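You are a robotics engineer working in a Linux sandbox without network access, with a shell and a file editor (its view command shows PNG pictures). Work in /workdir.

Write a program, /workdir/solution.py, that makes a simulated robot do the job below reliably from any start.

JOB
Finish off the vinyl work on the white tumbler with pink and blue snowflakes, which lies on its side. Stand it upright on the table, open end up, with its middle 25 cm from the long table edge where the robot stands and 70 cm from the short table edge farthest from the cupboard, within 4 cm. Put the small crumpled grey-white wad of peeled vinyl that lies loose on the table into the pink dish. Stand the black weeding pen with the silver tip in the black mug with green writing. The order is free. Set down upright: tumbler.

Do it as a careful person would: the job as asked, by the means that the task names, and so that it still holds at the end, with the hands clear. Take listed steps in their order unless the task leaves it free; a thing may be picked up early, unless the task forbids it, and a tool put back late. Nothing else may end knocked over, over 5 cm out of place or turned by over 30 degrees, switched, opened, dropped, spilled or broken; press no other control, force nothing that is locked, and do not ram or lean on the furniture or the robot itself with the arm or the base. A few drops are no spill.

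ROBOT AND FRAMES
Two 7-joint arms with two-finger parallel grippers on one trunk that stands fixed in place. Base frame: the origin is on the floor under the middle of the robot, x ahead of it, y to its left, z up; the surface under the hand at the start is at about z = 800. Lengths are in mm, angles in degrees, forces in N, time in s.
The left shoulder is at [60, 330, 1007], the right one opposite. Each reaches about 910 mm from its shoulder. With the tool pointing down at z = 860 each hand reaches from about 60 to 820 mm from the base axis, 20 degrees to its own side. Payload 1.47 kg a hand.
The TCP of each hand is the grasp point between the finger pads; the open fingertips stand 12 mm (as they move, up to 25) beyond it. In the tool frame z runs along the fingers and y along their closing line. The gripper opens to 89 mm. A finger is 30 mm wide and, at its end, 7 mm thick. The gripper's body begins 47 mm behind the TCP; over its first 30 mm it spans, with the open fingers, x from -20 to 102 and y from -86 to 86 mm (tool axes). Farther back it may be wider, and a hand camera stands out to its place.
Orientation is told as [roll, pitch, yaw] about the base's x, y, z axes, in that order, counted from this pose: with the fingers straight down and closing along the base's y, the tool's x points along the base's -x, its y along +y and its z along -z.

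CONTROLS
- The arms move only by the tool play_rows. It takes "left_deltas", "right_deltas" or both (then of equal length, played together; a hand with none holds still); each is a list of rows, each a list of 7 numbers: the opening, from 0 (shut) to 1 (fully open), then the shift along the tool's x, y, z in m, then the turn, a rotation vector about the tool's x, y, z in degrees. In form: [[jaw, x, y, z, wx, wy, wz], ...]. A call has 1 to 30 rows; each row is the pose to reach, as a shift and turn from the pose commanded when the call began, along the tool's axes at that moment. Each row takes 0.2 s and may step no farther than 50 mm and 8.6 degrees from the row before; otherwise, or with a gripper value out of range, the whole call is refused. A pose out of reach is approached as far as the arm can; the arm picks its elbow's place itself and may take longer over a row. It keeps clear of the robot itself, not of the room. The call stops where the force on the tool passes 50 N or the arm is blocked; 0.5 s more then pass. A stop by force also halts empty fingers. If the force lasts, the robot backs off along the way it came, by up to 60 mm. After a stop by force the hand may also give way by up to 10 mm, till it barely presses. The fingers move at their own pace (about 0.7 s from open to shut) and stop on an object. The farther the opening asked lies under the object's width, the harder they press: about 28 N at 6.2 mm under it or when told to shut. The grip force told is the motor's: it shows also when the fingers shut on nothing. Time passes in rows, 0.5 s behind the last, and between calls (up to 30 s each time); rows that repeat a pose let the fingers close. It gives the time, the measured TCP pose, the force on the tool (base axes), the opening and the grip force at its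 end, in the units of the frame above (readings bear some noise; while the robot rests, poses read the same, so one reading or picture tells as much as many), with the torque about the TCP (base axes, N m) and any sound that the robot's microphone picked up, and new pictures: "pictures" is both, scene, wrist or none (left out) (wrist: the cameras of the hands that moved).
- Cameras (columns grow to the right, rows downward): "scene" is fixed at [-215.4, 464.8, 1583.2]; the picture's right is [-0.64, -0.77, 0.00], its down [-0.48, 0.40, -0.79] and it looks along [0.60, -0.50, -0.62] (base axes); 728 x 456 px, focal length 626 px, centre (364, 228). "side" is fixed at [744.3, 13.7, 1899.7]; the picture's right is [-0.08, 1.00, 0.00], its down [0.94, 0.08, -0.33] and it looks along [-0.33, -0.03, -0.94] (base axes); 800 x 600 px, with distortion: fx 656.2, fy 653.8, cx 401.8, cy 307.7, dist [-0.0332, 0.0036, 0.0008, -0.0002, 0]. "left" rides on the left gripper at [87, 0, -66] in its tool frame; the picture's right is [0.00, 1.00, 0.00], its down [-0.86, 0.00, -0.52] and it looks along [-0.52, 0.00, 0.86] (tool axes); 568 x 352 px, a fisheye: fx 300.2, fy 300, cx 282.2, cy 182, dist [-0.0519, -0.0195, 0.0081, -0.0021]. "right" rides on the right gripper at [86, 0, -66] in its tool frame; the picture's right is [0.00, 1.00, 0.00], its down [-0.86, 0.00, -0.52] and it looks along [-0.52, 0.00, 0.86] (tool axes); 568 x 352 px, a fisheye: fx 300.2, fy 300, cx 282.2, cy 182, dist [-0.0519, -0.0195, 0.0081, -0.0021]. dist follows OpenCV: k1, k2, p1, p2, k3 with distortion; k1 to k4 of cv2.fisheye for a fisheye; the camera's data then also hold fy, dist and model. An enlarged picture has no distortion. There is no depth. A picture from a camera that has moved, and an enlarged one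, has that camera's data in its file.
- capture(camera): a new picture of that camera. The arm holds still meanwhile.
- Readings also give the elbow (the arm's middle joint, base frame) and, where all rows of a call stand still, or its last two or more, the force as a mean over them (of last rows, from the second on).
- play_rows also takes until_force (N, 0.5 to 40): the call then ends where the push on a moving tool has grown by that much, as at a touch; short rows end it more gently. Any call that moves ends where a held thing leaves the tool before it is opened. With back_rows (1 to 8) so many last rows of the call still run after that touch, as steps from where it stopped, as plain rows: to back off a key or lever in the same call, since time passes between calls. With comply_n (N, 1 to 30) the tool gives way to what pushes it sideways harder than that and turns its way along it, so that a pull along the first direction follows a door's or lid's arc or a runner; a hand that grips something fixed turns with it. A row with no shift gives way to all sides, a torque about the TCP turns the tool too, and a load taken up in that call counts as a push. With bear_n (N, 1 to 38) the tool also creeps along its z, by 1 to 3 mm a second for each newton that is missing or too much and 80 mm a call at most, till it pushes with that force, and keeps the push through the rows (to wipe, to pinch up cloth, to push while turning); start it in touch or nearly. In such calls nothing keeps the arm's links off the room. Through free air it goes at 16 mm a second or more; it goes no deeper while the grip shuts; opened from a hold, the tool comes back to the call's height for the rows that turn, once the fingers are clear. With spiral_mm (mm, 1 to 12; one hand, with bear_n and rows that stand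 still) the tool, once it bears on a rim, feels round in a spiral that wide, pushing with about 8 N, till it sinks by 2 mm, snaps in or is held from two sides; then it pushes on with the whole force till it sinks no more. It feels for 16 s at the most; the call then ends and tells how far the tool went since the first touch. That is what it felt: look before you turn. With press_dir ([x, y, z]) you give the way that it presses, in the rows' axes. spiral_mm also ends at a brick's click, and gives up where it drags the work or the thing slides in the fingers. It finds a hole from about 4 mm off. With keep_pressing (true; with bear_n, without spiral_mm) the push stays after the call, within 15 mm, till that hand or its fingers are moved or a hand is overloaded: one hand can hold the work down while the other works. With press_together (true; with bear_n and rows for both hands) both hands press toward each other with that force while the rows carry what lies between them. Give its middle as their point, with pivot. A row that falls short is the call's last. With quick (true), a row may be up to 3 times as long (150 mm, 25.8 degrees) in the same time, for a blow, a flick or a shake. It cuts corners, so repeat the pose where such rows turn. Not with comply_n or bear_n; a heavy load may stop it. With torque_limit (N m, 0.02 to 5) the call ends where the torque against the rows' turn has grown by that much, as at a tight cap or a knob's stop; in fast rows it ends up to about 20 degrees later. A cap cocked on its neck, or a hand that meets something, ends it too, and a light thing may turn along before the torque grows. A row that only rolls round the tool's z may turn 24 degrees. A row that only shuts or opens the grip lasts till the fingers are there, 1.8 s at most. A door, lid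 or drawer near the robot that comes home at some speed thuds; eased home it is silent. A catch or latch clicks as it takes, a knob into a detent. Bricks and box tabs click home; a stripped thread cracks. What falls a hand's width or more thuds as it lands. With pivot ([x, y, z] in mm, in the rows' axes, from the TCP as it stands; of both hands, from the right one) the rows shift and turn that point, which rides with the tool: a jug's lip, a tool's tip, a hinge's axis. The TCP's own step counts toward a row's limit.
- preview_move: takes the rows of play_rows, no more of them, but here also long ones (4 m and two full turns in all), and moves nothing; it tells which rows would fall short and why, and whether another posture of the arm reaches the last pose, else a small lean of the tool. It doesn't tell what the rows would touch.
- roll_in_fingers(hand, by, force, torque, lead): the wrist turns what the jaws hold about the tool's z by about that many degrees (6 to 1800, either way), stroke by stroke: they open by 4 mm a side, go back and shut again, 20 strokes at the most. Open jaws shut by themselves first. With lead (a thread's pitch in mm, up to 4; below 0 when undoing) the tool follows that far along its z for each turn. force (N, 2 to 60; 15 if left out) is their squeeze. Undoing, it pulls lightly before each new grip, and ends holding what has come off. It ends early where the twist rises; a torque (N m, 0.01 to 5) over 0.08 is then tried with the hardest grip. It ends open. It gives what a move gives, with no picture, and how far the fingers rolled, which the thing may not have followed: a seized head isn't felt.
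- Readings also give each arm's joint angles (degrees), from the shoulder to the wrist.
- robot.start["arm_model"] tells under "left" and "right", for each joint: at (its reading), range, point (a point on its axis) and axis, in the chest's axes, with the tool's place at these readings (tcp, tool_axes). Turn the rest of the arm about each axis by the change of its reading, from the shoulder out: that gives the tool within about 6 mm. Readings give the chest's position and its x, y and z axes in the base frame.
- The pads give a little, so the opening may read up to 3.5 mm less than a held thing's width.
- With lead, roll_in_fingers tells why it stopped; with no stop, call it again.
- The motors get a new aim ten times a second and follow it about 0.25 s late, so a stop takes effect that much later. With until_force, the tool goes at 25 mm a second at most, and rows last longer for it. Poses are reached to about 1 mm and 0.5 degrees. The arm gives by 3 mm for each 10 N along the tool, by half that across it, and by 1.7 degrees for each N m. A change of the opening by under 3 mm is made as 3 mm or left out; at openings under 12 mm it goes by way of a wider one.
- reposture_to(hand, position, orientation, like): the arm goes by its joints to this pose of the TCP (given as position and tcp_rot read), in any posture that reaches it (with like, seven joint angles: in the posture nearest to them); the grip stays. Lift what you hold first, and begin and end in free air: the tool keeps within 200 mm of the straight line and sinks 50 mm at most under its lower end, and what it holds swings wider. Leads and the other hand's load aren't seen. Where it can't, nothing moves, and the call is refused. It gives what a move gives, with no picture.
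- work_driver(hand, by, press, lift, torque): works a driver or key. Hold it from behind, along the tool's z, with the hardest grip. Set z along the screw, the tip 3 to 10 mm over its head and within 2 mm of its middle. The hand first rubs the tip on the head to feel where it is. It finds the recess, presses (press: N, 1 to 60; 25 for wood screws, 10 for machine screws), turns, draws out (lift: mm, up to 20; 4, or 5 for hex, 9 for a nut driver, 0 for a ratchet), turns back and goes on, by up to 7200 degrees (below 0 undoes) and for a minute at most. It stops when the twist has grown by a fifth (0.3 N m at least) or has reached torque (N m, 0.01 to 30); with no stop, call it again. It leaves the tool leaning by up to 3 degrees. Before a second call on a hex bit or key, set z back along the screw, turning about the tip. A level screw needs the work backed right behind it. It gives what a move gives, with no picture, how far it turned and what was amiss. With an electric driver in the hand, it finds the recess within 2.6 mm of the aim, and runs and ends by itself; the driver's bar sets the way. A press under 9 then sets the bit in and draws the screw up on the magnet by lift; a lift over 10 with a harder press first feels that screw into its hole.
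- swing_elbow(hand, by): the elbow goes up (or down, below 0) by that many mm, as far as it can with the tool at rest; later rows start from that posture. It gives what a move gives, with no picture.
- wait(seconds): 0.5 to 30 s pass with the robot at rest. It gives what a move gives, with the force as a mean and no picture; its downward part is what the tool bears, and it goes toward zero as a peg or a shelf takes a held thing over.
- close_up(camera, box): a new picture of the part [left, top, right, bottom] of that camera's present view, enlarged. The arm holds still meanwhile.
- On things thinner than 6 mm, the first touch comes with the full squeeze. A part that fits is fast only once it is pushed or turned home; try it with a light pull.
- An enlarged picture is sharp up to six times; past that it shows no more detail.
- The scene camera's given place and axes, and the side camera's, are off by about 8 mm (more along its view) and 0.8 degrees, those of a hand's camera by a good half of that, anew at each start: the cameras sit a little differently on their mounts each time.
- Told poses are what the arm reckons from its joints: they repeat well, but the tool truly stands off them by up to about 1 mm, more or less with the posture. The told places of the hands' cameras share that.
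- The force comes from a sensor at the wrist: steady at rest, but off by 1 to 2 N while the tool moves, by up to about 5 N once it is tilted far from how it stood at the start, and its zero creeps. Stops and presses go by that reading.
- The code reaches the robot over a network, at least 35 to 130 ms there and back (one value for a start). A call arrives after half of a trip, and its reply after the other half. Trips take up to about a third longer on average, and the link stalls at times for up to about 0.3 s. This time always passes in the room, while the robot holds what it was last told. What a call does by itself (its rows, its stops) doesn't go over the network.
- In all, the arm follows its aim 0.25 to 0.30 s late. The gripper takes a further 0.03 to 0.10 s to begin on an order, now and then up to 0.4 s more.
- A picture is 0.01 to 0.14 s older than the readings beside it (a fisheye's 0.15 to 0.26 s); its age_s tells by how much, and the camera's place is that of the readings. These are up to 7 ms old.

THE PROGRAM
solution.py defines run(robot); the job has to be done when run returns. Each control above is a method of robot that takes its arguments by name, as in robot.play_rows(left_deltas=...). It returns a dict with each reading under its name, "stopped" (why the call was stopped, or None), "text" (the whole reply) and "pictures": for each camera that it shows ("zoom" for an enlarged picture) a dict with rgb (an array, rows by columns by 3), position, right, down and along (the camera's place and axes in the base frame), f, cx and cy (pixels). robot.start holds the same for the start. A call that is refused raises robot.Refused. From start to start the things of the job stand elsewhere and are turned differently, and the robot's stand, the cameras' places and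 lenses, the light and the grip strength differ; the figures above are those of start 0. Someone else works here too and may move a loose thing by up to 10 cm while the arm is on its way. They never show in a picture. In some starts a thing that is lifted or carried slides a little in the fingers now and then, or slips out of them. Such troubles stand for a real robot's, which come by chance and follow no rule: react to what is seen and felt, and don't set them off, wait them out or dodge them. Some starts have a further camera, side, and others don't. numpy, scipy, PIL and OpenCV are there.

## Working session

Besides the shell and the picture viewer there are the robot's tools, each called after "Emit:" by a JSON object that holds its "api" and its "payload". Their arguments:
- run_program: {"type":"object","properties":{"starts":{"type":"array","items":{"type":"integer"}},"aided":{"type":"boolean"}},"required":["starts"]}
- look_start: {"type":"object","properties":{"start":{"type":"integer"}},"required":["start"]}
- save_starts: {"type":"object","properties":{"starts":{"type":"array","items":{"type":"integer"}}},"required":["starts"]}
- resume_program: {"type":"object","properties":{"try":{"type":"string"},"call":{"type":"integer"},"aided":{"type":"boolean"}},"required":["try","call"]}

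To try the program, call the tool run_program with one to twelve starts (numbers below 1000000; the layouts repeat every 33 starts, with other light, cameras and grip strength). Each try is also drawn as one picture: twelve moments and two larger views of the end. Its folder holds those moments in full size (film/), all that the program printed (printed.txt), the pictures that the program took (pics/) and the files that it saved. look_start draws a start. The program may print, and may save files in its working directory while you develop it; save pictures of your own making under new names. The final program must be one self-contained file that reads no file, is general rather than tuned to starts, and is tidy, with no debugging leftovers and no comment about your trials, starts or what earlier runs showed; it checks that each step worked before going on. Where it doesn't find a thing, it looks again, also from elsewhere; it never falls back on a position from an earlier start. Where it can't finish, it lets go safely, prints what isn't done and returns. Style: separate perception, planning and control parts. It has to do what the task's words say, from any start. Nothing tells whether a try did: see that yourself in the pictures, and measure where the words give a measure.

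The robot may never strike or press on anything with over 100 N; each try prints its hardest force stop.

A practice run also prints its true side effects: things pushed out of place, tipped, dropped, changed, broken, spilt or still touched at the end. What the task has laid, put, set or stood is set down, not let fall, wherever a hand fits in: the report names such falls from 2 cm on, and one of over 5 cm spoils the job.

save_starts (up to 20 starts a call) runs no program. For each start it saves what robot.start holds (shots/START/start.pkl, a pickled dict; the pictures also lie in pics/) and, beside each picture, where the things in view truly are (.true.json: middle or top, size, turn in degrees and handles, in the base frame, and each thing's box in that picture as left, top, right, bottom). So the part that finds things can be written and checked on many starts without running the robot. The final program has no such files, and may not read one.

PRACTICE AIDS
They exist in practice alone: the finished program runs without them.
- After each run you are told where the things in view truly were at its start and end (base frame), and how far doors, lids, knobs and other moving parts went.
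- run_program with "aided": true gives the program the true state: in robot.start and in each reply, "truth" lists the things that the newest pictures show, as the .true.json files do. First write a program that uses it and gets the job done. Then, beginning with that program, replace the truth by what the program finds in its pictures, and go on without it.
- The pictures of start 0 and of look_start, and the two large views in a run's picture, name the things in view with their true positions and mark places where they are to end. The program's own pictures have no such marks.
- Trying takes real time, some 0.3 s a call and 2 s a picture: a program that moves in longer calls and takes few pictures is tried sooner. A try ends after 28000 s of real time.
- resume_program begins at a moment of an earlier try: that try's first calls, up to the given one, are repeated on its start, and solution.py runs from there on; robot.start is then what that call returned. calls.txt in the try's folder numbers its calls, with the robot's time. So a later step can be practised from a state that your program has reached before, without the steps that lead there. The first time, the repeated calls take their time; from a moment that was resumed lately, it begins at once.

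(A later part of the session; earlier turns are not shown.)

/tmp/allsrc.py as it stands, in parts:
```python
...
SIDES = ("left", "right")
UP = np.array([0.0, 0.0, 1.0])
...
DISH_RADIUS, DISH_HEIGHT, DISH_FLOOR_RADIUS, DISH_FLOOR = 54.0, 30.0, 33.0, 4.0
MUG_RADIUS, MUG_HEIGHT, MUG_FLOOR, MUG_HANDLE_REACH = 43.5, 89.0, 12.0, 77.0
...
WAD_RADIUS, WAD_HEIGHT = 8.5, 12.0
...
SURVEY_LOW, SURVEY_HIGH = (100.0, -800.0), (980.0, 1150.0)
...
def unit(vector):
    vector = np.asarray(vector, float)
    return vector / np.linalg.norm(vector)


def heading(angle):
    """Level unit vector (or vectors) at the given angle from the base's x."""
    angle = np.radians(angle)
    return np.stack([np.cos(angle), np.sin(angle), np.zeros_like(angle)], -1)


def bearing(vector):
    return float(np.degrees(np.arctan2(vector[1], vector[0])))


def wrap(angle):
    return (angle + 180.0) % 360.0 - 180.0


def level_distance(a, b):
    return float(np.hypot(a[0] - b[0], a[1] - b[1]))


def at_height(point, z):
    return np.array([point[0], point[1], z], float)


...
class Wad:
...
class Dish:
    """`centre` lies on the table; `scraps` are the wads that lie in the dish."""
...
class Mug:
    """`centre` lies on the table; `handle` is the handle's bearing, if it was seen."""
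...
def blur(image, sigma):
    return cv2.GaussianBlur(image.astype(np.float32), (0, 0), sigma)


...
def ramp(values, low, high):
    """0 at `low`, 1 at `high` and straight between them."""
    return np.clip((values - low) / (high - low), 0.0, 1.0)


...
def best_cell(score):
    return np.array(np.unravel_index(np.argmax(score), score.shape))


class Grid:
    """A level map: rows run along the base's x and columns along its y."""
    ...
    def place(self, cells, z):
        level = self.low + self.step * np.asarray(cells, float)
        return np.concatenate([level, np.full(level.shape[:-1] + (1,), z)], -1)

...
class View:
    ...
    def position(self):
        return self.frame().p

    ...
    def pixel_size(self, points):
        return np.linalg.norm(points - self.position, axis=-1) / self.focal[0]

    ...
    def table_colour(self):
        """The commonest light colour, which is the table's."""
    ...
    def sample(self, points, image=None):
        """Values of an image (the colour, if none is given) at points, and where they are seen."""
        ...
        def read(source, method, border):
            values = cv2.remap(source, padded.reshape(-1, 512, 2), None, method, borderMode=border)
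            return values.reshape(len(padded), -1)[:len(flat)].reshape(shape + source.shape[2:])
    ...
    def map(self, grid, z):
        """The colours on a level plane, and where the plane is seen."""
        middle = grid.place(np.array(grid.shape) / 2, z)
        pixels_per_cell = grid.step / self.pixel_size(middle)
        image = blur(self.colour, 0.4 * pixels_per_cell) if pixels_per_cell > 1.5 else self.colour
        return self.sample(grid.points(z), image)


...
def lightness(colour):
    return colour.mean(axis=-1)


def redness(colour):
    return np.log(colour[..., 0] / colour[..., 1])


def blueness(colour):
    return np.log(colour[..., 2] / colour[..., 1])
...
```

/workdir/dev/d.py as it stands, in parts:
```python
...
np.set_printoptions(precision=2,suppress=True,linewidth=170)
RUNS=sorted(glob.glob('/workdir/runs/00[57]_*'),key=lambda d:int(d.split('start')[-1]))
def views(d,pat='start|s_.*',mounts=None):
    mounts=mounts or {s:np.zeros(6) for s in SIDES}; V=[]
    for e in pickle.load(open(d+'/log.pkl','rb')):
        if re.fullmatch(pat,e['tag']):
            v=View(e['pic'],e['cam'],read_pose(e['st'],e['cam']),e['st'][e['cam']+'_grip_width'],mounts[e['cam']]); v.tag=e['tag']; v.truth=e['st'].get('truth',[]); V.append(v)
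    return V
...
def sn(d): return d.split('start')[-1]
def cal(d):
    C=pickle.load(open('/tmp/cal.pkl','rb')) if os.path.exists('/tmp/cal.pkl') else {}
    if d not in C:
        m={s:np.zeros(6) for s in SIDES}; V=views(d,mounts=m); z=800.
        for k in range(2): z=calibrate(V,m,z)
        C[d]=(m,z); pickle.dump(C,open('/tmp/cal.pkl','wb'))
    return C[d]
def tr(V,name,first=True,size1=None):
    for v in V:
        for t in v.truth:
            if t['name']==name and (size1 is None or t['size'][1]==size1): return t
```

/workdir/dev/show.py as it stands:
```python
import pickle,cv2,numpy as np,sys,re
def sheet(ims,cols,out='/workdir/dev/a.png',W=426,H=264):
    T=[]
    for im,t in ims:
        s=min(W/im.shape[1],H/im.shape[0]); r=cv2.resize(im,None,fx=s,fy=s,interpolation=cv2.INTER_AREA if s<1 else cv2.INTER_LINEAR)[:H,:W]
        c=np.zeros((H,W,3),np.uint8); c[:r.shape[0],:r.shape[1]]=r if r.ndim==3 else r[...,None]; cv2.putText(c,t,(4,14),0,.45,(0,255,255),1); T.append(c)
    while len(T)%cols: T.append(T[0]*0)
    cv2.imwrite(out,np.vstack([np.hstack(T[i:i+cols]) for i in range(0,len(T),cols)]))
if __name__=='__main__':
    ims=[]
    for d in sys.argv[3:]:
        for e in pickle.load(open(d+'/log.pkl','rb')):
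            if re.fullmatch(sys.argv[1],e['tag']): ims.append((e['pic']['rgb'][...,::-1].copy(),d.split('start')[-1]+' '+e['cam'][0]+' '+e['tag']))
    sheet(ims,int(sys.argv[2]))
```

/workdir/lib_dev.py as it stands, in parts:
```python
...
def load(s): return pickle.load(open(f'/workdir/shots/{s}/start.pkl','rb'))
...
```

Emit:
{"api": "resume_program", "payload": {"try": "runs/008_start13", "call": 152, "aided": true}}

```text
start 13: the program ran to its end; ended at 239 s after 11 calls; force stops 0; side effects: none; picture: runs/009_start13/film.png
truly, at the start (base frame, mm): snowflake tumbler middle [638.0, 163.0, 837.0], turned -112.0 degrees; craft table top [630.0, 150.0, 800.0], turned -90.0 degrees; vinyl wad middle [250.0, -51.0, 806.0], turned 91.0 degrees; scrap dish middle [396.0, -12.0, 815.0], turned 72.0 degrees; weeding pen middle [248.0, 9.0, 807.0], turned -90.0 degrees; steel mug middle [244.0, -178.0, 844.0], turned 6.0 degrees; vinyl overhang middle [542.0, 201.0, 836.0], its own corners [[538.0, 202.0, 800.0], [538.0, 202.0, 800.0], [546.0, 199.0, 800.0], [546.0, 199.0, 800.0]], 39% lying open; vinyl wad middle [400.0, 2.0, 811.0], turned 72.0 degrees; tumbler cradle middle [545.0, -270.0, 821.0], turned -90.0 degrees
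truly, at the end (base frame, mm): snowflake tumbler middle [427.0, 296.0, 904.0], turned 149.0 degrees; craft table top [630.0, 150.0, 800.0], turned -90.0 degrees; vinyl wad middle [389.0, -23.0, 810.0], turned 117.0 degrees; scrap dish middle [396.0, -12.0, 815.0], turned 72.0 degrees; weeding pen middle [268.0, -170.0, 875.0], turned -75.0 degrees; steel mug middle [244.0, -178.0, 844.0], turned 6.0 degrees; short vinyl strip middle [438.0, 264.0, 873.0], its own corners [[460.0, 279.0, 819.0], [419.0, 263.0, 926.0], [414.0, 264.0, 926.0], [457.0, 275.0, 817.0]], 29% lying open; vinyl overhang middle [429.0, 299.0, 803.0], its own corners [[412.0, 271.0, 800.0], [412.0, 270.0, 801.0], [411.0, 268.0, 804.0], [411.0, 268.0, 804.0]], 55% lying open; eye bolt middle [550.0, 484.0, 808.0], turned 100.0 degrees; resin ball middle [620.0, 473.0, 826.0], turned -90.0 degrees; tool tray middle [609.0, 504.0, 804.0], turned -77.0 degrees; key ring bag middle [673.0, 486.0, 811.0]; vinyl wad middle [400.0, 2.0, 811.0], turned 72.0 degrees; epoxy cup middle [485.0, 650.0, 831.0], turned -90.0 degrees; glue bottle cap middle [822.0, 396.0, 920.0], turned -90.0 degrees; glue bottle middle [822.0, 396.0, 862.0], turned -90.0 degrees
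truly, parts that move: UV lamp key slides from 0 (shut) to 2 (open) mm: -0 at the start, -0 to -0 on the way, -0 at the end; heat gun switch turns from -12 (shut) to 12 (open) degrees: -12 at the start, -12 to -12 on the way, -12 at the end
a 224.3 73.7 [-0.9 -0.3 -1. ] ([430.0, 299.0, 903.0], 0, [800.0, 1005.0]) [429.0, 298.0, 800.0]
70 225.7 73.7 [-0.2 -0.6 -1.1] ([429.0, 300.0, 903.0], 0, [800.0, 1005.0]) [429.0, 299.0, 800.0]
74 227.4 74.4 [-0.7  0.2 -0.6] ([427.0, 296.0, 904.0], 3, [800.0, 1008.0]) [429.0, 299.0, 803.0]
77 228.8 77.7 [-0.4 -0.1 -0.8] ([427.0, 296.0, 904.0], 3, [800.0, 1008.0]) [429.0, 299.0, 803.0]
80 230.2 80.3 [-0.5  0.  -0.8] ([427.0, 296.0, 904.0], 3, [800.0, 1008.0]) [429.0, 299.0, 803.0]
84 231.6 84.5 [-0.5  0.1 -0.8] ([427.0, 296.0, 904.0], 3, [800.0, 1008.0]) [429.0, 299.0, 803.0]
88.8 232.7 88.9 [-0.6 -0.2 -0.7] ([427.0, 296.0, 904.0], 3, [800.0, 1008.0]) [429.0, 299.0, 803.0]
w 234.3 88.9 [-0.7  0.  -0.9] ([427.0, 296.0, 904.0], 3, [800.0, 1008.0]) [429.0, 299.0, 803.0]
w 235.9 88.9 [-0.5 -0.1 -1. ] ([427.0, 296.0, 904.0], 3, [800.0, 1008.0]) [429.0, 299.0, 803.0]
w 237.5 88.9 [-0.5 -0.1 -0.8] ([427.0, 296.0, 904.0], 3, [800.0, 1008.0]) [429.0, 299.0, 803.0]
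w 239.2 88.9 [-0.6  0.  -0.9] ([427.0, 296.0, 904.0], 3, [800.0, 1008.0]) [429.0, 299.0, 803.0]
```

```bash
cd /workdir; python3 - <<'E'
import pickle,glob
for d in sorted(glob.glob('runs/00[578]_*'),key=lambda d:int(d.split('start')[-1])):
    L=pickle.load(open(d+'/log.pkl','rb')); o=[]
    for e in L:
        if e['tag'] in('tumbler_down','tumbler_open','tumbler_away','tumbler_check'):
            T=e['st']['truth']; t=[t for t in T if t['name']=='snowflake tumbler']; v=[t for t in T if t['name']=='vinyl overhang']
            if t: o.append((e['tag'][8:10],[int(c) for c in t[0]['centre']],t[0]['tilt'],v and (int(v[0]['centre'][2]),v[0]['top_z'],v[0]['lies_open'])))
    print(d.split('start')[-1],*o)
E
```

```text
0 ('do', [430, 299, 903], 2, (801, 807.0, 0.28)) ('op', [429, 296, 903], 0, (802, 805.0, 0.6)) ('aw', [429, 296, 903], 0, (802, 805.0, 0.6)) ('ch', [429, 296, 903], 0, (802, 805.0, 0.6))
1 ('do', [431, 202, 903], 0, (802, 806.0, 0.66)) ('op', [432, 202, 903], 0, (802, 805.0, 0.65)) ('aw', [432, 202, 903], 0, (802, 805.0, 0.65)) ('ch', [432, 202, 903], 0, (802, 805.0, 0.65))
2
3 ('do', [430, 300, 904], 2, (803, 807.0, 0.6)) ('op', [428, 296, 903], 0, (802, 805.0, 0.63)) ('aw', [428, 296, 903], 0, (802, 805.0, 0.63)) ('ch', [428, 296, 903], 0, (802, 805.0, 0.63))
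4 ('do', [430, 249, 906], 0, (805, 811.0, 0.49)) ('op', [431, 248, 903], 0, (802, 808.0, 0.58)) ('aw', [431, 248, 903], 0, (802, 808.0, 0.58)) ('ch', [431, 248, 903], 0, (802, 808.0, 0.58))
5 ('do', [430, 250, 903], 0, (800, 805.0, 0.29)) ('op', [430, 250, 902], 0, (800, 805.0, 0.29)) ('aw', [430, 250, 902], 0, (800, 805.0, 0.29)) ('ch', [430, 250, 902], 0, (800, 805.0, 0.29))
6 ('do', [430, 250, 903], 0, (800, 805.0, 0.29)) ('op', [430, 250, 903], 0, (803, 805.0, 0.66)) ('aw', [430, 250, 903], 0, (803, 805.0, 0.66)) ('ch', [430, 250, 903], 0, (803, 805.0, 0.66))
7 ('do', [480, 200, 903], 0, (802, 805.0, 0.69)) ('op', [481, 200, 903], 0, (802, 805.0, 0.69)) ('aw', [481, 200, 903], 0, (802, 805.0, 0.69)) ('ch', [481, 200, 903], 0, (802, 805.0, 0.69))
8 ('do', [480, 249, 903], 0, (802, 806.0, 0.57)) ('op', [480, 250, 903], 0, (802, 805.0, 0.59)) ('aw', [480, 250, 903], 0, (802, 805.0, 0.59)) ('ch', [480, 250, 903], 0, (802, 805.0, 0.59))
9 ('do', [479, 250, 904], 0, (803, 806.0, 0.7)) ('op', [479, 250, 904], 0, (803, 806.0, 0.7)) ('aw', [479, 250, 904], 0, (803, 806.0, 0.7)) ('ch', [479, 250, 904], 0, (803, 806.0, 0.7))
10 ('do', [430, 249, 902], 0, (800, 805.0, 0.29)) ('op', [431, 249, 903], 0, (802, 805.0, 0.6)) ('aw', [431, 249, 903], 0, (802, 805.0, 0.6)) ('ch', [431, 249, 903], 0, (802, 805.0, 0.6))
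11 ('do', [428, 248, 903], 2, (803, 807.0, 0.41)) ('op', [427, 245, 903], 0, (802, 805.0, 0.43)) ('aw', [427, 245, 903], 0, (802, 805.0, 0.43)) ('ch', [427, 245, 903], 0, (802, 805.0, 0.43))
12 ('do', [430, 250, 903], 0, (800, 805.0, 0.29)) ('op', [430, 249, 902], 0, (800, 805.0, 0.29)) ('aw', [430, 249, 902], 0, (800, 805.0, 0.29)) ('ch', [430, 249, 902], 0, (800, 805.0, 0.29))
13 ('do', [430, 299, 903], 0, (800, 805.0, 0.3)) ('op', [432, 296, 903], 0, (802, 805.0, 0.42)) ('aw', [432, 296, 903], 0, (802, 805.0, 0.42)) ('ch', [432, 296, 903], 0, (802, 805.0, 0.42))
14 ('do', [430, 251, 907], 0, (804, 809.0, 0.42)) ('op', [430, 251, 903], 0, (802, 805.0, 0.56)) ('aw', [430, 251, 903], 0, (802, 805.0, 0.56)) ('ch', [430, 251, 903], 0, (802, 805.0, 0.56))
15
16 ('do', [479, 248, 904], 3, (802, 808.0, 0.31)) ('op', [480, 242, 903], 0, (802, 805.0, 0.63)) ('aw', [480, 242, 903], 0, (802, 805.0, 0.63)) ('ch', [480, 242, 903], 0, (802, 805.0, 0.63))
```

```bash
cd /workdir; sed -i "s/00\[57\]_\*/00[578]_*/" dev/d.py; cat > /tmp/t.py <<'E'
exec(open('/workdir/dev/d.py').read())
rows=[]
for d in RUNS:
    m,z=cal(d); V=views(d,mounts=m); t=tr(V,'scrap dish'); o=[]
    c=at_height(t['centre'],830)+heading(np.arange(0,360,20))*40
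    S=np.concatenate([v.sample(c)[0][v.sample(c)[1]] for v in V])
    h=tr(V,'heat gun'); c=np.array(h['centre'])+np.arange(0,60,6)[:,None]*[1,0,0]+[0,0,15]
    G=np.concatenate([v.sample(c)[0][v.sample(c)[1]] for v in V])
    p=lambda a:np.percentile(a,[5,50,95])
    print(sn(d),round(z,1),'dish r',p(redness(S)),'b',p(blueness(S)),'l',p(lightness(S)),'gun',np.median(redness(G)).round(2),np.median(blueness(G)).round(2))
E
python3 /tmp/t.py
```

```text
0 802.3 dish r [0.23 0.25 0.31] b [0.08 0.09 0.12] l [0.72 0.88 1.09] gun 0.56 0.25
1 801.0 dish r [0.17 0.25 0.29] b [0.07 0.09 0.12] l [0.78 0.98 1.14] gun 0.5 0.22Traceback (most recent call last):
  File "/tmp/t.py", line 7, in <module>
    h=tr(V,'heat gun'); c=np.array(h['centre'])+np.arange(0,60,6)[:,None]*[1,0,0]+[0,0,15]
                                   ~^^^^^^^^^^
TypeError: 'NoneType' object is not subscriptable
```

```bash
cd /workdir; cat >> src/21_table.py <<'E'


def pooled(views, grid, z, feature):
    """Mean of `feature(colour, seen)` over the views, the nearer counting more; and where seen."""
    total, weights = 0.0, np.zeros(grid.shape, np.float32)
    for view in views:
        colour, seen = view.map(grid, z)
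        if seen.any():
            values, seen = feature(colour, seen)
            weight = np.float32(seen / np.maximum(view.pixel_size(grid.points(z)), 1.0) ** 3)
            total = total + (values.T * weight.T).T
            weights += weight
    return np.float32((np.transpose(total) / (weights.T + 1e-9)).T), weights > 0.03


def table_likeness(colour, seen):
    """1 on the light stone top, 0 on the wooden floor and the robot's dark stand."""
    warmth = np.log(colour[..., 0] / colour[..., 2])
    return ramp(lightness(colour), 0.35, 0.85) * ramp(warmth, 0.4, 0.1), seen


def find_edges(views, z):
    """The table's edge at the robot and the one to its left, as (inward normal, offset)."""
    grid = Grid(SURVEY_LOW, SURVEY_HIGH, 2.0)
    top, seen = pooled(views, grid, z, table_likeness)

    def read(points):
        cells = np.moveaxis(grid.cell(points), -1, 0)
        return ndimage.map_coordinates(np.where(seen, top, np.nan), cells, order=1, cval=np.nan)

    def step(inward, offsets, along):
        """How clearly the table begins at each offset, on a line through `along`."""
        line = offsets[:, None, None] * inward + along
        inside = np.minimum(read(line + 4.0 * inward), read(line + 25.0 * inward))
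        return np.nan_to_num(inside - read(line - 4.0 * inward)).mean(axis=1)

    def middle_of_peak(offsets, scores):
        near = np.abs(offsets - offsets[np.argmax(scores)]) <= 6.0
        return np.average(offsets[near], weights=np.maximum(scores[near], 1e-6) ** 2)

    offsets, along = np.arange(SURVEY_LOW[0], 450.0), np.arange(-500.0, 800.0, 10.0)[:, None]
    trials = [(step(heading(turn), offsets, along * heading(turn + 90.0)), turn)
              for turn in np.arange(-12.0, 12.1, 0.2)]
    scores, turn = max(trials, key=lambda trial: trial[0].max())
    if scores.max() < 0.2:
        return None, None
    ahead, leftward = heading(turn), heading(turn + 90.0)
    long_edge = (ahead, middle_of_peak(offsets, scores))
    offsets = -np.arange(500.0, SURVEY_HIGH[1])
    scores = step(-leftward, offsets, (long_edge[1] + np.arange(10.0, 400.0, 5.0))[:, None] * ahead)
    find_edges.info = (max(t[0].max() for t in trials), scores.max(), np.max(scores[np.abs(offsets-offsets[np.argmax(scores)])>15]))
    return long_edge, (-leftward, middle_of_peak(offsets, scores)) if scores.max() > 0.15 else None
E
cat > src/22_find.py <<'E'
def ring_kernel(grid, inner, outer):
    size = int(outer / grid.step)
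    radius = np.hypot(*(np.indices((2 * size + 1,) * 2) - size)) * grid.step
    kernel = np.float32((radius >= inner) & (radius <= outer))
    return kernel / kernel.sum()


def kernel_mean(values, seen, kernel, least=0.5):
    """Mean under a kernel over the seen cells; NaN where less than `least` of it is seen."""
    def spread(image):
        return cv2.filter2D(np.float32(image), -1, kernel, borderType=cv2.BORDER_CONSTANT)
    share = spread(seen)
    return np.where(share > least, spread(values * seen) / (share + 1e-6), np.nan)


def peaks(score, grid, z, least, apart, count):
    """The places of the highest peaks of a map, with their heights."""
    score, found = np.nan_to_num(score, nan=-1.0).astype(np.float32), []
    while len(found) < count and score.max() > least:
        cell = best_cell(score)
        found.append((float(score.max()), grid.place(cell, z)))
        cv2.circle(score, (int(cell[1]), int(cell[0])), int(apart / grid.step), -1.0, -1)
    return found


def dish_pink(colour, seen):
    red = redness(colour)
    return (ramp(red, 0.07, 0.17) * ramp(red, 0.55, 0.4) * ramp(blueness(colour), -0.03, 0.03)
            * ramp(lightness(colour), 0.25, 0.45)), seen


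def find_dish(views, grid, z):
    pink, seen = pooled(views, grid, z + DISH_HEIGHT, dish_pink)

    def ring(inner, outer):
        return kernel_mean(pink, seen, ring_kernel(grid, DISH_RADIUS + inner, DISH_RADIUS + outer))
    score = (ring(-54.0, -2.0) + ring(-6.0, 0.0) - ring(0.0, 6.0) - ring(3.0, 16.0)) / 2
    find_dish.info = [round(s,2) for s,_ in peaks(score, grid, z, 0.0, 100.0, 2)]
    found = peaks(score, grid, z, 0.45, 100.0, 1)
    return Dish(found[0][1]) if found else None


def dish_contents(view, dish):
    """The pink and the grey wads that lie in the dish."""
    grid = Grid.around(dish.centre, DISH_RADIUS, 0.5)
    z = dish.centre[2] + DISH_FLOOR + WAD_HEIGHT / 2
    colour, seen = view.map(grid, z)
    seen &= np.linalg.norm((grid.points(z) - dish.centre)[..., :2], axis=-1) < DISH_RADIUS - 10.0
    if not seen.any():
        return [], []
    red = redness(blur(colour, 1.5))
    red /= max(np.median(red[seen]), 0.1)
    kernel = ring_kernel(grid, 0.0, 7.0)
    dish_contents.info=[[round(s,2) for s, centre in peaks(kernel_mean(mask, seen, kernel), grid, z, 0.0, 16.0, 2)] for mask in (red > 1.55, red < 0.45)]
    return [[Wad(centre) for _, centre in peaks(kernel_mean(mask, seen, kernel), grid, z, 0.3, 16.0, 3)]
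            for mask in (red > 1.55, red < 0.45)]


def darkness(colour):
    return ramp(lightness(colour), 0.5, 0.3)


def mug_evidence(views, centres):
    """How well each place shows a black wall, a light inside and light stone around."""
    sums, weights = np.zeros((3, len(centres))), np.zeros((3, len(centres)))
    angles = np.arange(-60.0, 61.0, 30.0)
    for view in views:
        dark = blur(darkness(view.colour), 1.0)
        toward = view.position - (centres + MUG_HEIGHT / 2 * UP)
        slant = np.hypot(toward[:, 0], toward[:, 1]) / np.linalg.norm(toward, axis=1)
        facing = np.degrees(np.arctan2(toward[:, 1], toward[:, 0]))[:, None]
        wall = np.concatenate([MUG_RADIUS * heading(facing + angles) + height * UP
                               for height in (15.0, 45.0, 72.0)], axis=1)
        inside = np.concatenate([radius * heading(facing + np.arange(0.0, 360.0, 45.0))
                                 for radius in (15.0, 35.0)], axis=1) + MUG_HEIGHT * UP
        around = (MUG_RADIUS + 14.0) * heading(facing + np.arange(-90.0, 91.0, 30.0))
        nearness = 1.0 / np.maximum(view.pixel_size(centres), 1.0) ** 2
        for k, (points, weight) in enumerate(((wall, nearness * ramp(slant, 0.25, 0.5)),
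                                              (inside, nearness), (around, nearness))):
            values, seen = view.sample(centres[:, None] + points, dark)
            sums[k] += (values * seen).mean(axis=1) * weight
            weights[k] += seen.mean(axis=1) * weight
    wall, inside, around = sums / (weights + 1e-9)
    return np.where(weights.min(axis=0) > 0.05, wall * (1.0 - inside) * (1.0 - 0.7 * around), 0.0)


def rim_strength(views, centres, radius):
    """How sharply a level circle around each centre stands out in the views."""
    ring = heading(np.arange(0.0, 360.0, 7.5))
    total, count = 0.0, 0.0
    for view in views:
        light = np.log(lightness(view.colour))
        size = float(view.pixel_size(centres.mean(axis=0)))
        light, gap = blur(light, max(0.5, 0.7 / size)), max(1.2, 0.8 * size)
        inner, seen = view.sample(centres[:, None] + (radius - gap) * ring, light)
        outer, _ = view.sample(centres[:, None] + (radius + gap) * ring, light)
        weight = seen / max(size, 0.7) ** 2
        total = total + (np.tanh((inner - outer) / 0.25) * weight).sum(axis=1)
        count = count + weight.sum(axis=1)
    return total / (count + 1.0)


def find_handle(views, centre):
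    """The bearing at which all views show something black beside the mug."""
    angles = np.arange(-180.0, 180.0, 4.0)
    bow = np.array([[56.0, 73.0], [65.0, 70.0], [70.0, 60.0], [70.0, 48.0], [68.0, 36.0]])
    points = centre + heading(angles)[:, None] * bow[:, :1] + bow[:, 1:] * UP
    total, count = np.zeros(len(angles)), np.zeros(len(angles))
    for view in views:
        values, seen = view.sample(points, darkness(view.colour))
        toward = unit((view.position - centre) * [1, 1, 0])
        slant = level_distance(view.position, centre) / (view.position[2] - centre[2])
        beside = (np.abs(np.cross(toward, heading(angles))[:, 2]) > 0.75) | (slant < 0.2)
        weight = seen * beside[:, None] / max(float(view.pixel_size(centre)), 0.7) ** 2
        total += (values * weight).sum(axis=1)
        count += weight.sum(axis=1)
    score = ndimage.gaussian_filter1d(total / (count + 0.1), 1.0, mode="wrap")
    best = angles[np.argmax(score)]
    rival = score[np.abs(wrap(angles - best)) > 25.0].max()
    find_handle.info = (round(score.max(),2), round(rival,2), best)
    return float(best) if score.max() > max(0.5, rival + 0.2) else None


def find_mug(views, grid, z):
    coarse = Grid(grid.low, grid.place(grid.shape, z), 8.0)
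    score = mug_evidence(views, coarse.points(z).reshape(-1, 3)).reshape(coarse.shape)
    best = (0.0, None)
    find_mug.info = []
    for evidence, guess in peaks(score, coarse, z, 0.3, 60.0, 3):
        centres = Grid.around(guess, 16.0, 1.0).points(z).reshape(-1, 3)
        rim = rim_strength(views, centres + MUG_HEIGHT * UP, MUG_RADIUS)
        centre = centres[np.argmax(rim)]
        find_mug.info.append((round(evidence,2), round(rim.max(),2)))
        best = max(best, (evidence * rim.max(), centre), key=lambda entry: entry[0])
    return Mug(best[1], find_handle(views, best[1])) if best[0] > 0.12 else None
E
cat > /tmp/t.py <<'E'
exec(open('/workdir/dev/d.py').read())
G=Grid((130,-700),(900,700),2.)
for d in RUNS:
    m,z=cal(d); V=views(d,mounts=m); t0=time.time()
    c=tr(V,'snowflake tumbler')['centre']; a,b=find_edges(V,z)
    print(sn(d),'edges',round(bearing(a[0]),1),round(a[1]-(c[0]-458),1),b and round(-b[1]-(c[1]+837),1),np.array(find_edges.info),end=' ')
    D=find_dish(V,G,z); print('dish',(D.centre-tr(V,'scrap dish')['centre'])[:2],find_dish.info,end=' ')
    W=views(d,'dish_z',m); D=find_dish(W,Grid.around(D.centre,120,1.),z); print((D.centre-tr(W,'scrap dish')['centre'])[:2],find_dish.info,end=' ')
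    p,g=dish_contents(W[0],D); print(dish_contents.info,(p[0].centre-tr(W,'vinyl wad',size1=15)['centre'])[:2],end=' ')
    W=views(d,'wad_check_z',m)[-1:]; p,g=dish_contents(W[0],D); print(dish_contents.info,round(time.time()-t0,1))
for d in RUNS:
    m,z=cal(d); V=views(d,mounts=m); t0=time.time()
    t=tr(V,'steel mug'); c=np.array(t['centre'])-16*heading(t['yaw']-90.)
    M=find_mug(V,G,z); print(sn(d),'mug',M and (M.centre-c)[:2],np.array(find_mug.info).ravel(),np.array(find_handle.info)[:2],wrap(find_handle.info[2]-t['yaw']+90),end=' | ')
    W=views(d,'mug|mug_z',m); M=find_mug(W,Grid.around(at_height(c,z),120,2.),z);print(M and (M.centre-c)[:2],np.array(find_mug.info).ravel(),round(time.time()-t0,1))
E
python3 /tmp/t.py 2>&1 | sed 's/np.float64//g'
```

```text
0 edges -0.0 -0.3 -1.3 [0.81 0.59 0.08] dish [1. 1.] [0.87, 0.05] [ 2. -1.] [0.96] [[0.96, 0.01], []] [ 2. -2.] [[0.95, 0.01], [0.92, 0.0]] 2.4
1 edges -0.0 -1.2 -0.4 [0.9  0.73 0.06] dish [0. 0.] [0.85, 0.08] [-1. -3.] [0.67] [[0.98, 0.01], []] [-1. -2.] [[0.92, 0.01], [0.95, 0.0]] 2.3
2 edges -0.0 -0.4 0.8 [0.85 0.55 0.08] dish [-1.  1.] [0.86, 0.08] [ 1. -2.] [0.97] [[0.96, 0.0], []] [ 0.5 -2.5] [[0.99, 0.01], [0.94, 0.01]] 2.1
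3 edges -0.0 -1.0 -1.5 [0.94 0.59 0.09] dish [ 0. -1.] [0.85, 0.05] [ 0. -1.] [0.73] [[0.97, 0.64], []] [ 0.5 -1.5] [[0.93, 0.0], [0.95, 0.0]] 2.1
4 edges -0.0 -0.0 1.7 [0.92 0.73 0.07] dish [1. 1.] [0.83, 0.13] [ 0. -2.] [0.65] [[0.99, 0.92], [0.99, 0.91]] [2.5 0.5] [[1.0, 0.02], [0.99, 0.0]] 2.3
5 edges -0.0 -0.5 -0.0 [0.95 0.74 0.06] dish [0. 1.] [0.87, 0.08] [ 0. -2.] [0.62] [[1.0, 0.97], []] [ 0.  -2.5] [[1.0, 0.0], [0.95, 0.02]] 2.2
6 edges -0.0 -1.0 -1.0 [0.79 0.71 0.06] dish [0. 0.] [0.84, 0.12] [ 0. -3.] [0.94] [[0.94, 0.0], []] [ 0. -3.] [[1.0, 0.03], [0.93, 0.08]] 2.2
7 edges -0.0 0.5 -1.4 [0.83 0.81 0.06] dish [1. 0.] [0.78, 0.08] [-1. -3.] [0.93] [[0.97, 0.0], []] [-1.5 -2.5] [[0.98, 0.0], [0.91, 0.0]] 2.2
8 edges -0.0 -0.1 -0.9 [0.92 0.63 0.07] dish [0. 0.] [0.84, 0.11] [ 0. -3.] [0.64] [[1.0, 0.1], []] [ 0. -3.] [[0.97, 0.0], [0.95, 0.0]] 2.0
9 edges -0.0 -0.3 0.1 [0.89 0.64 0.07] dish [-1. -2.] [0.59, 0.17] [-1. -4.] [0.81] [[0.94, 0.01], []] [-2.  -3.5] [[0.97, 0.01], [0.93, 0.01]] 2.1
10 edges -0.0 -0.5 0.1 [0.84 0.7  0.07] dish [-2.  1.] [0.84, 0.13] [-1. -2.] [0.61] [[1.0, 0.59], []] [0. 0.] [[0.97, 0.03], [0.94, 0.0]] 2.3
11 edges -0.0 -0.6 -0.7 [0.87 0.71 0.07] dish [1. 1.] [0.84, 0.11] [ 0. -1.] [0.98] [[0.93, 0.0], []] [0. 0.] [[0.97, 0.0], [0.92, 0.0]] 2.3
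12 edges -0.0 -0.6 1.3 [0.94 0.7  0.08] dish [0. 0.] [0.86, 0.11] [-1. -1.] [0.56] [[1.0, 0.96], []] [-0.5 -0.5] [[0.98, 0.01], [0.99, 0.0]] 2.2
13 edges -0.0 -0.1 -3.1 [0.83 0.61 0.06] dish [0. 0.] [0.83, 0.13] [ 0. -1.] [0.73] [[1.0, 0.99], []] [32.5  5.5] [[0.94, 0.03], [0.98, 0.0]] 2.1
14 edges -0.0 -0.1 0.7 [0.8  0.74 0.07] dish [1. 0.] [0.83, 0.1] [0. 0.] [0.82] [[0.99, 0.97], []] [0.5 0.5] [[1.0, 0.04], [1.0, 0.96]] 2.1
15 edges -0.0 -1.5 1.3 [0.9  0.73 0.05] dish [-2.  0.] [0.87, 0.08] [-4. -1.] [0.5] [[0.99, 0.59], []] [-2.5  0.5] [[0.89, 0.01], [0.93, 0.0]] 2.0
16 edges -0.0 -0.7 -0.1 [0.94 0.68 0.07] dish [-1.  0.] [0.84, 0.08] [ 0. -3.] [0.73] [[0.99, 0.0], []] [ 1.  -1.5] [[0.98, 0.0], [0.94, 0.02]] 2.2
0 mug [-0.21  0.13] [0.68 0.55 0.5  0.08 0.43 0.08] [0.92 0.9 ] 103.0 | None [0.34 0.05 0.3  0.25] 1.2
1 mug [-0.91 -0.7 ] [0.77 0.5  0.46 0.08 0.44 0.06] [0.73 0.19] -15.0 | [-115.  100.] [0.46 0.45] 1.2
2 mug [0.85 0.39] [0.71 0.53 0.54 0.36 0.41 0.1 ] [0.88 0.68] -168.0 | None [] 1.2
3 mug [ 0.76 -1.29] [0.7  0.37 0.48 0.14 0.41 0.06] [0.81 0.03] -13.0 | None [] 1.1
4 mug [ 1.69 -0.69] [0.66 0.36 0.45 0.13 0.43 0.06] [0.87 0.06] -15.0 | [-1.  0.] [0.67 0.46 0.33 0.14 0.32 0.12] 1.4
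5 mug [ 0.94 -0.73] [0.68 0.3  0.48 0.07 0.44 0.07] [0.79 0.06] -15.0 | [ 0. -2.] [0.42 0.24 0.39 0.61] 1.2
6 mug [-0.41 -0.62] [0.64 0.46 0.48 0.07 0.42 0.06] [0.79 0.72] -14.0 | [-1. -2.] [0.65 0.69] 1.3
7 mug [1.49 1.11] [0.68 0.3  0.55 0.34 0.45 0.23] [0.81 0.52] -16.0 | [-124.   67.] [0.51 0.9  0.4  0.8  0.32 0.08] 1.2
8 mug [ 0.89 -0.29] [0.64 0.29 0.54 0.25 0.42 0.08] [0.83 0.12] -14.0 | [ 0. -3.] [0.34 0.45] 1.2
9 mug [ 0.96 -1.47] [0.63 0.47 0.56 0.35 0.43 0.28] [0.79 0.14] -16.0 | None [] 1.1
10 mug [0.26 0.74] [0.67 0.72 0.45 0.11 0.44 0.05] [0.88 0.76] -105.0 | [0. 1.] [0.55 0.78 0.35 0.17] 1.4
11 mug [ 1.22 -0.37] [0.64 0.41 0.43 0.07 0.43 0.08] [0.88 0.17] -15.0 | [ 0. -2.] [0.65 0.68] 1.5
12 mug [0.28 0.  ] [0.66 0.28 0.49 0.1  0.44 0.1 ] [0.73 0.08] -15.0 | [-108. -118.] [0.62 0.34 0.32 0.82] 1.4
13 mug [1.67 0.09] [0.63 0.4  0.45 0.06 0.42 0.08] [0.96 0.9 ] -52.0 | [ 0. -2.] [0.66 0.57] 1.3
14 mug [2.74 0.05] [0.65 0.48 0.44 0.07 0.43 0.1 ] [0.93 0.81] 10.0 | [ 1. -0.] [0.67 0.75] 1.4
15 mug [-0.76 -0.71] [0.65 0.41 0.59 0.38 0.41 0.33] [0.58 0.2 ] -13.0 | None [] 1.1
16 mug [1.6  0.06] [0.78 0.39 0.6  0.37 0.45 0.31] [0.68 0.05] -18.0 | [ 1. -1.] [0.64 0.57] 1.4
```

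```bash
cd /workdir; cat > /tmp/t.py <<'E'
exec(open('/workdir/dev/d.py').read())
for d in RUNS[:8:2]:
    m,z=cal(d)
    for side in SIDES:
        V=[v for v in views(d,'start|s_.*|wad|wad_z|pen|pen_z|tumbler|tumbler_z',m) if v.side==side]
        T=np.array([v.table_colour() for v in V])
        print(sn(d),side,'r',redness(T),'\n      b',blueness(T),'\n      l',lightness(T).round())
ims=[]
for d in [RUNS[7],RUNS[15],RUNS[9]]:
    m,z=cal(d); V=views(d,mounts=m); co=Grid((130,-700),(900,700),8.)
    s=mug_evidence(V,co.points(z).reshape(-1,3)).reshape(co.shape); print(sn(d),[(round(a,2),b) for a,b in peaks(s,co,z,.3,60,4)],tr(V,'steel mug')['centre'])
E
python3 /tmp/t.py 2>&1 | sed 's/np.float64//g'
```

```text
0 left r [0.03 0.02 0.03 0.03 0.02 0.02 0.02 0.02 0.02] 
      b [0.01 0.01 0.02 0.01 0.01 0.02 0.01 0.01 0.01] 
      l [164. 161. 173. 158. 130. 180. 204. 188. 212.]
0 right r [0.07 0.07 0.07 0.06 0.07 0.07 0.07] 
      b [-0.04 -0.03 -0.04 -0.04 -0.04 -0.05 -0.04] 
      l [173. 177. 167. 188. 173. 158. 155.]
2 left r [0.01 0.01 0.02 0.01 0.02 0.02 0.02 0.01 0.01] 
      b [-0.05 -0.06 -0.05 -0.06 -0.06 -0.05 -0.05 -0.04 -0.04] 
      l [135. 131. 151. 134. 118. 144. 158. 161. 163.]
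2 right r [0.06 0.07 0.08 0.06 0.07 0.07 0.07] 
      b [-0.07 -0.07 -0.07 -0.07 -0.07 -0.06 -0.07] 
      l [152. 146. 137. 151. 157. 128. 118.]
4 left r [0.03 0.03 0.03 0.03 0.03 0.02 0.03 0.02 0.02 0.02] 
      b [0.02 0.01 0.02 0.01 0.   0.01 0.03 0.03 0.02 0.02] 
      l [172. 157. 172. 166. 193. 142. 188. 179. 175. 179.]
4 right r [0.04 0.02 0.04 0.03 0.02 0.02 0.02 0.02 0.04 0.03 0.01 0.02] 
      b [0.01 0.02 0.02 0.02 0.   0.02 0.01 0.01 0.03 0.01 0.03 0.04] 
      l [164. 187. 167. 174. 164. 173. 143. 133. 162. 142. 148. 159.]
6 left r [0.01 0.01 0.01 0.01 0.01 0.01] 
      b [0.04 0.03 0.04 0.03 0.03 0.04] 
      l [168. 140. 161. 138. 157. 124.]
6 right r [0.05 0.04 0.05 0.03 0.04 0.04 0.05 0.05 0.06 0.05 0.05 0.04] 
      b [ 0.02  0.02  0.01  0.01  0.    0.02  0.01  0.01  0.02  0.01 -0.01  0.01] 
      l [194. 191. 172. 182. 175. 181. 139. 152. 162. 157. 149. 186.]
7 [(0.68, array([ 298. , -412. ,  802.9])), (0.55, array([194. , 292. , 802.9])), (0.45, array([ 194. , -284. ,  802.9])), (0.41, array([658. , 444. , 802.9]))] [287.0, -402.0, 844.0]
15 [(0.65, array([ 322.  , -204.  ,  801.09])), (0.59, array([186.  , 292.  , 801.09])), (0.41, array([ 186.  , -284.  ,  801.09])), (0.38, array([658.  , 444.  , 801.09]))] [332.0, -220.0, 844.0]
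9 [(0.63, array([ 434.  , -356.  ,  801.52])), (0.56, array([194.  , 292.  , 801.52])), (0.43, array([ 186.  , -284.  ,  801.52])), (0.43, array([626.  , 476.  , 801.52]))] [420.0, -358.0, 844.0]
```

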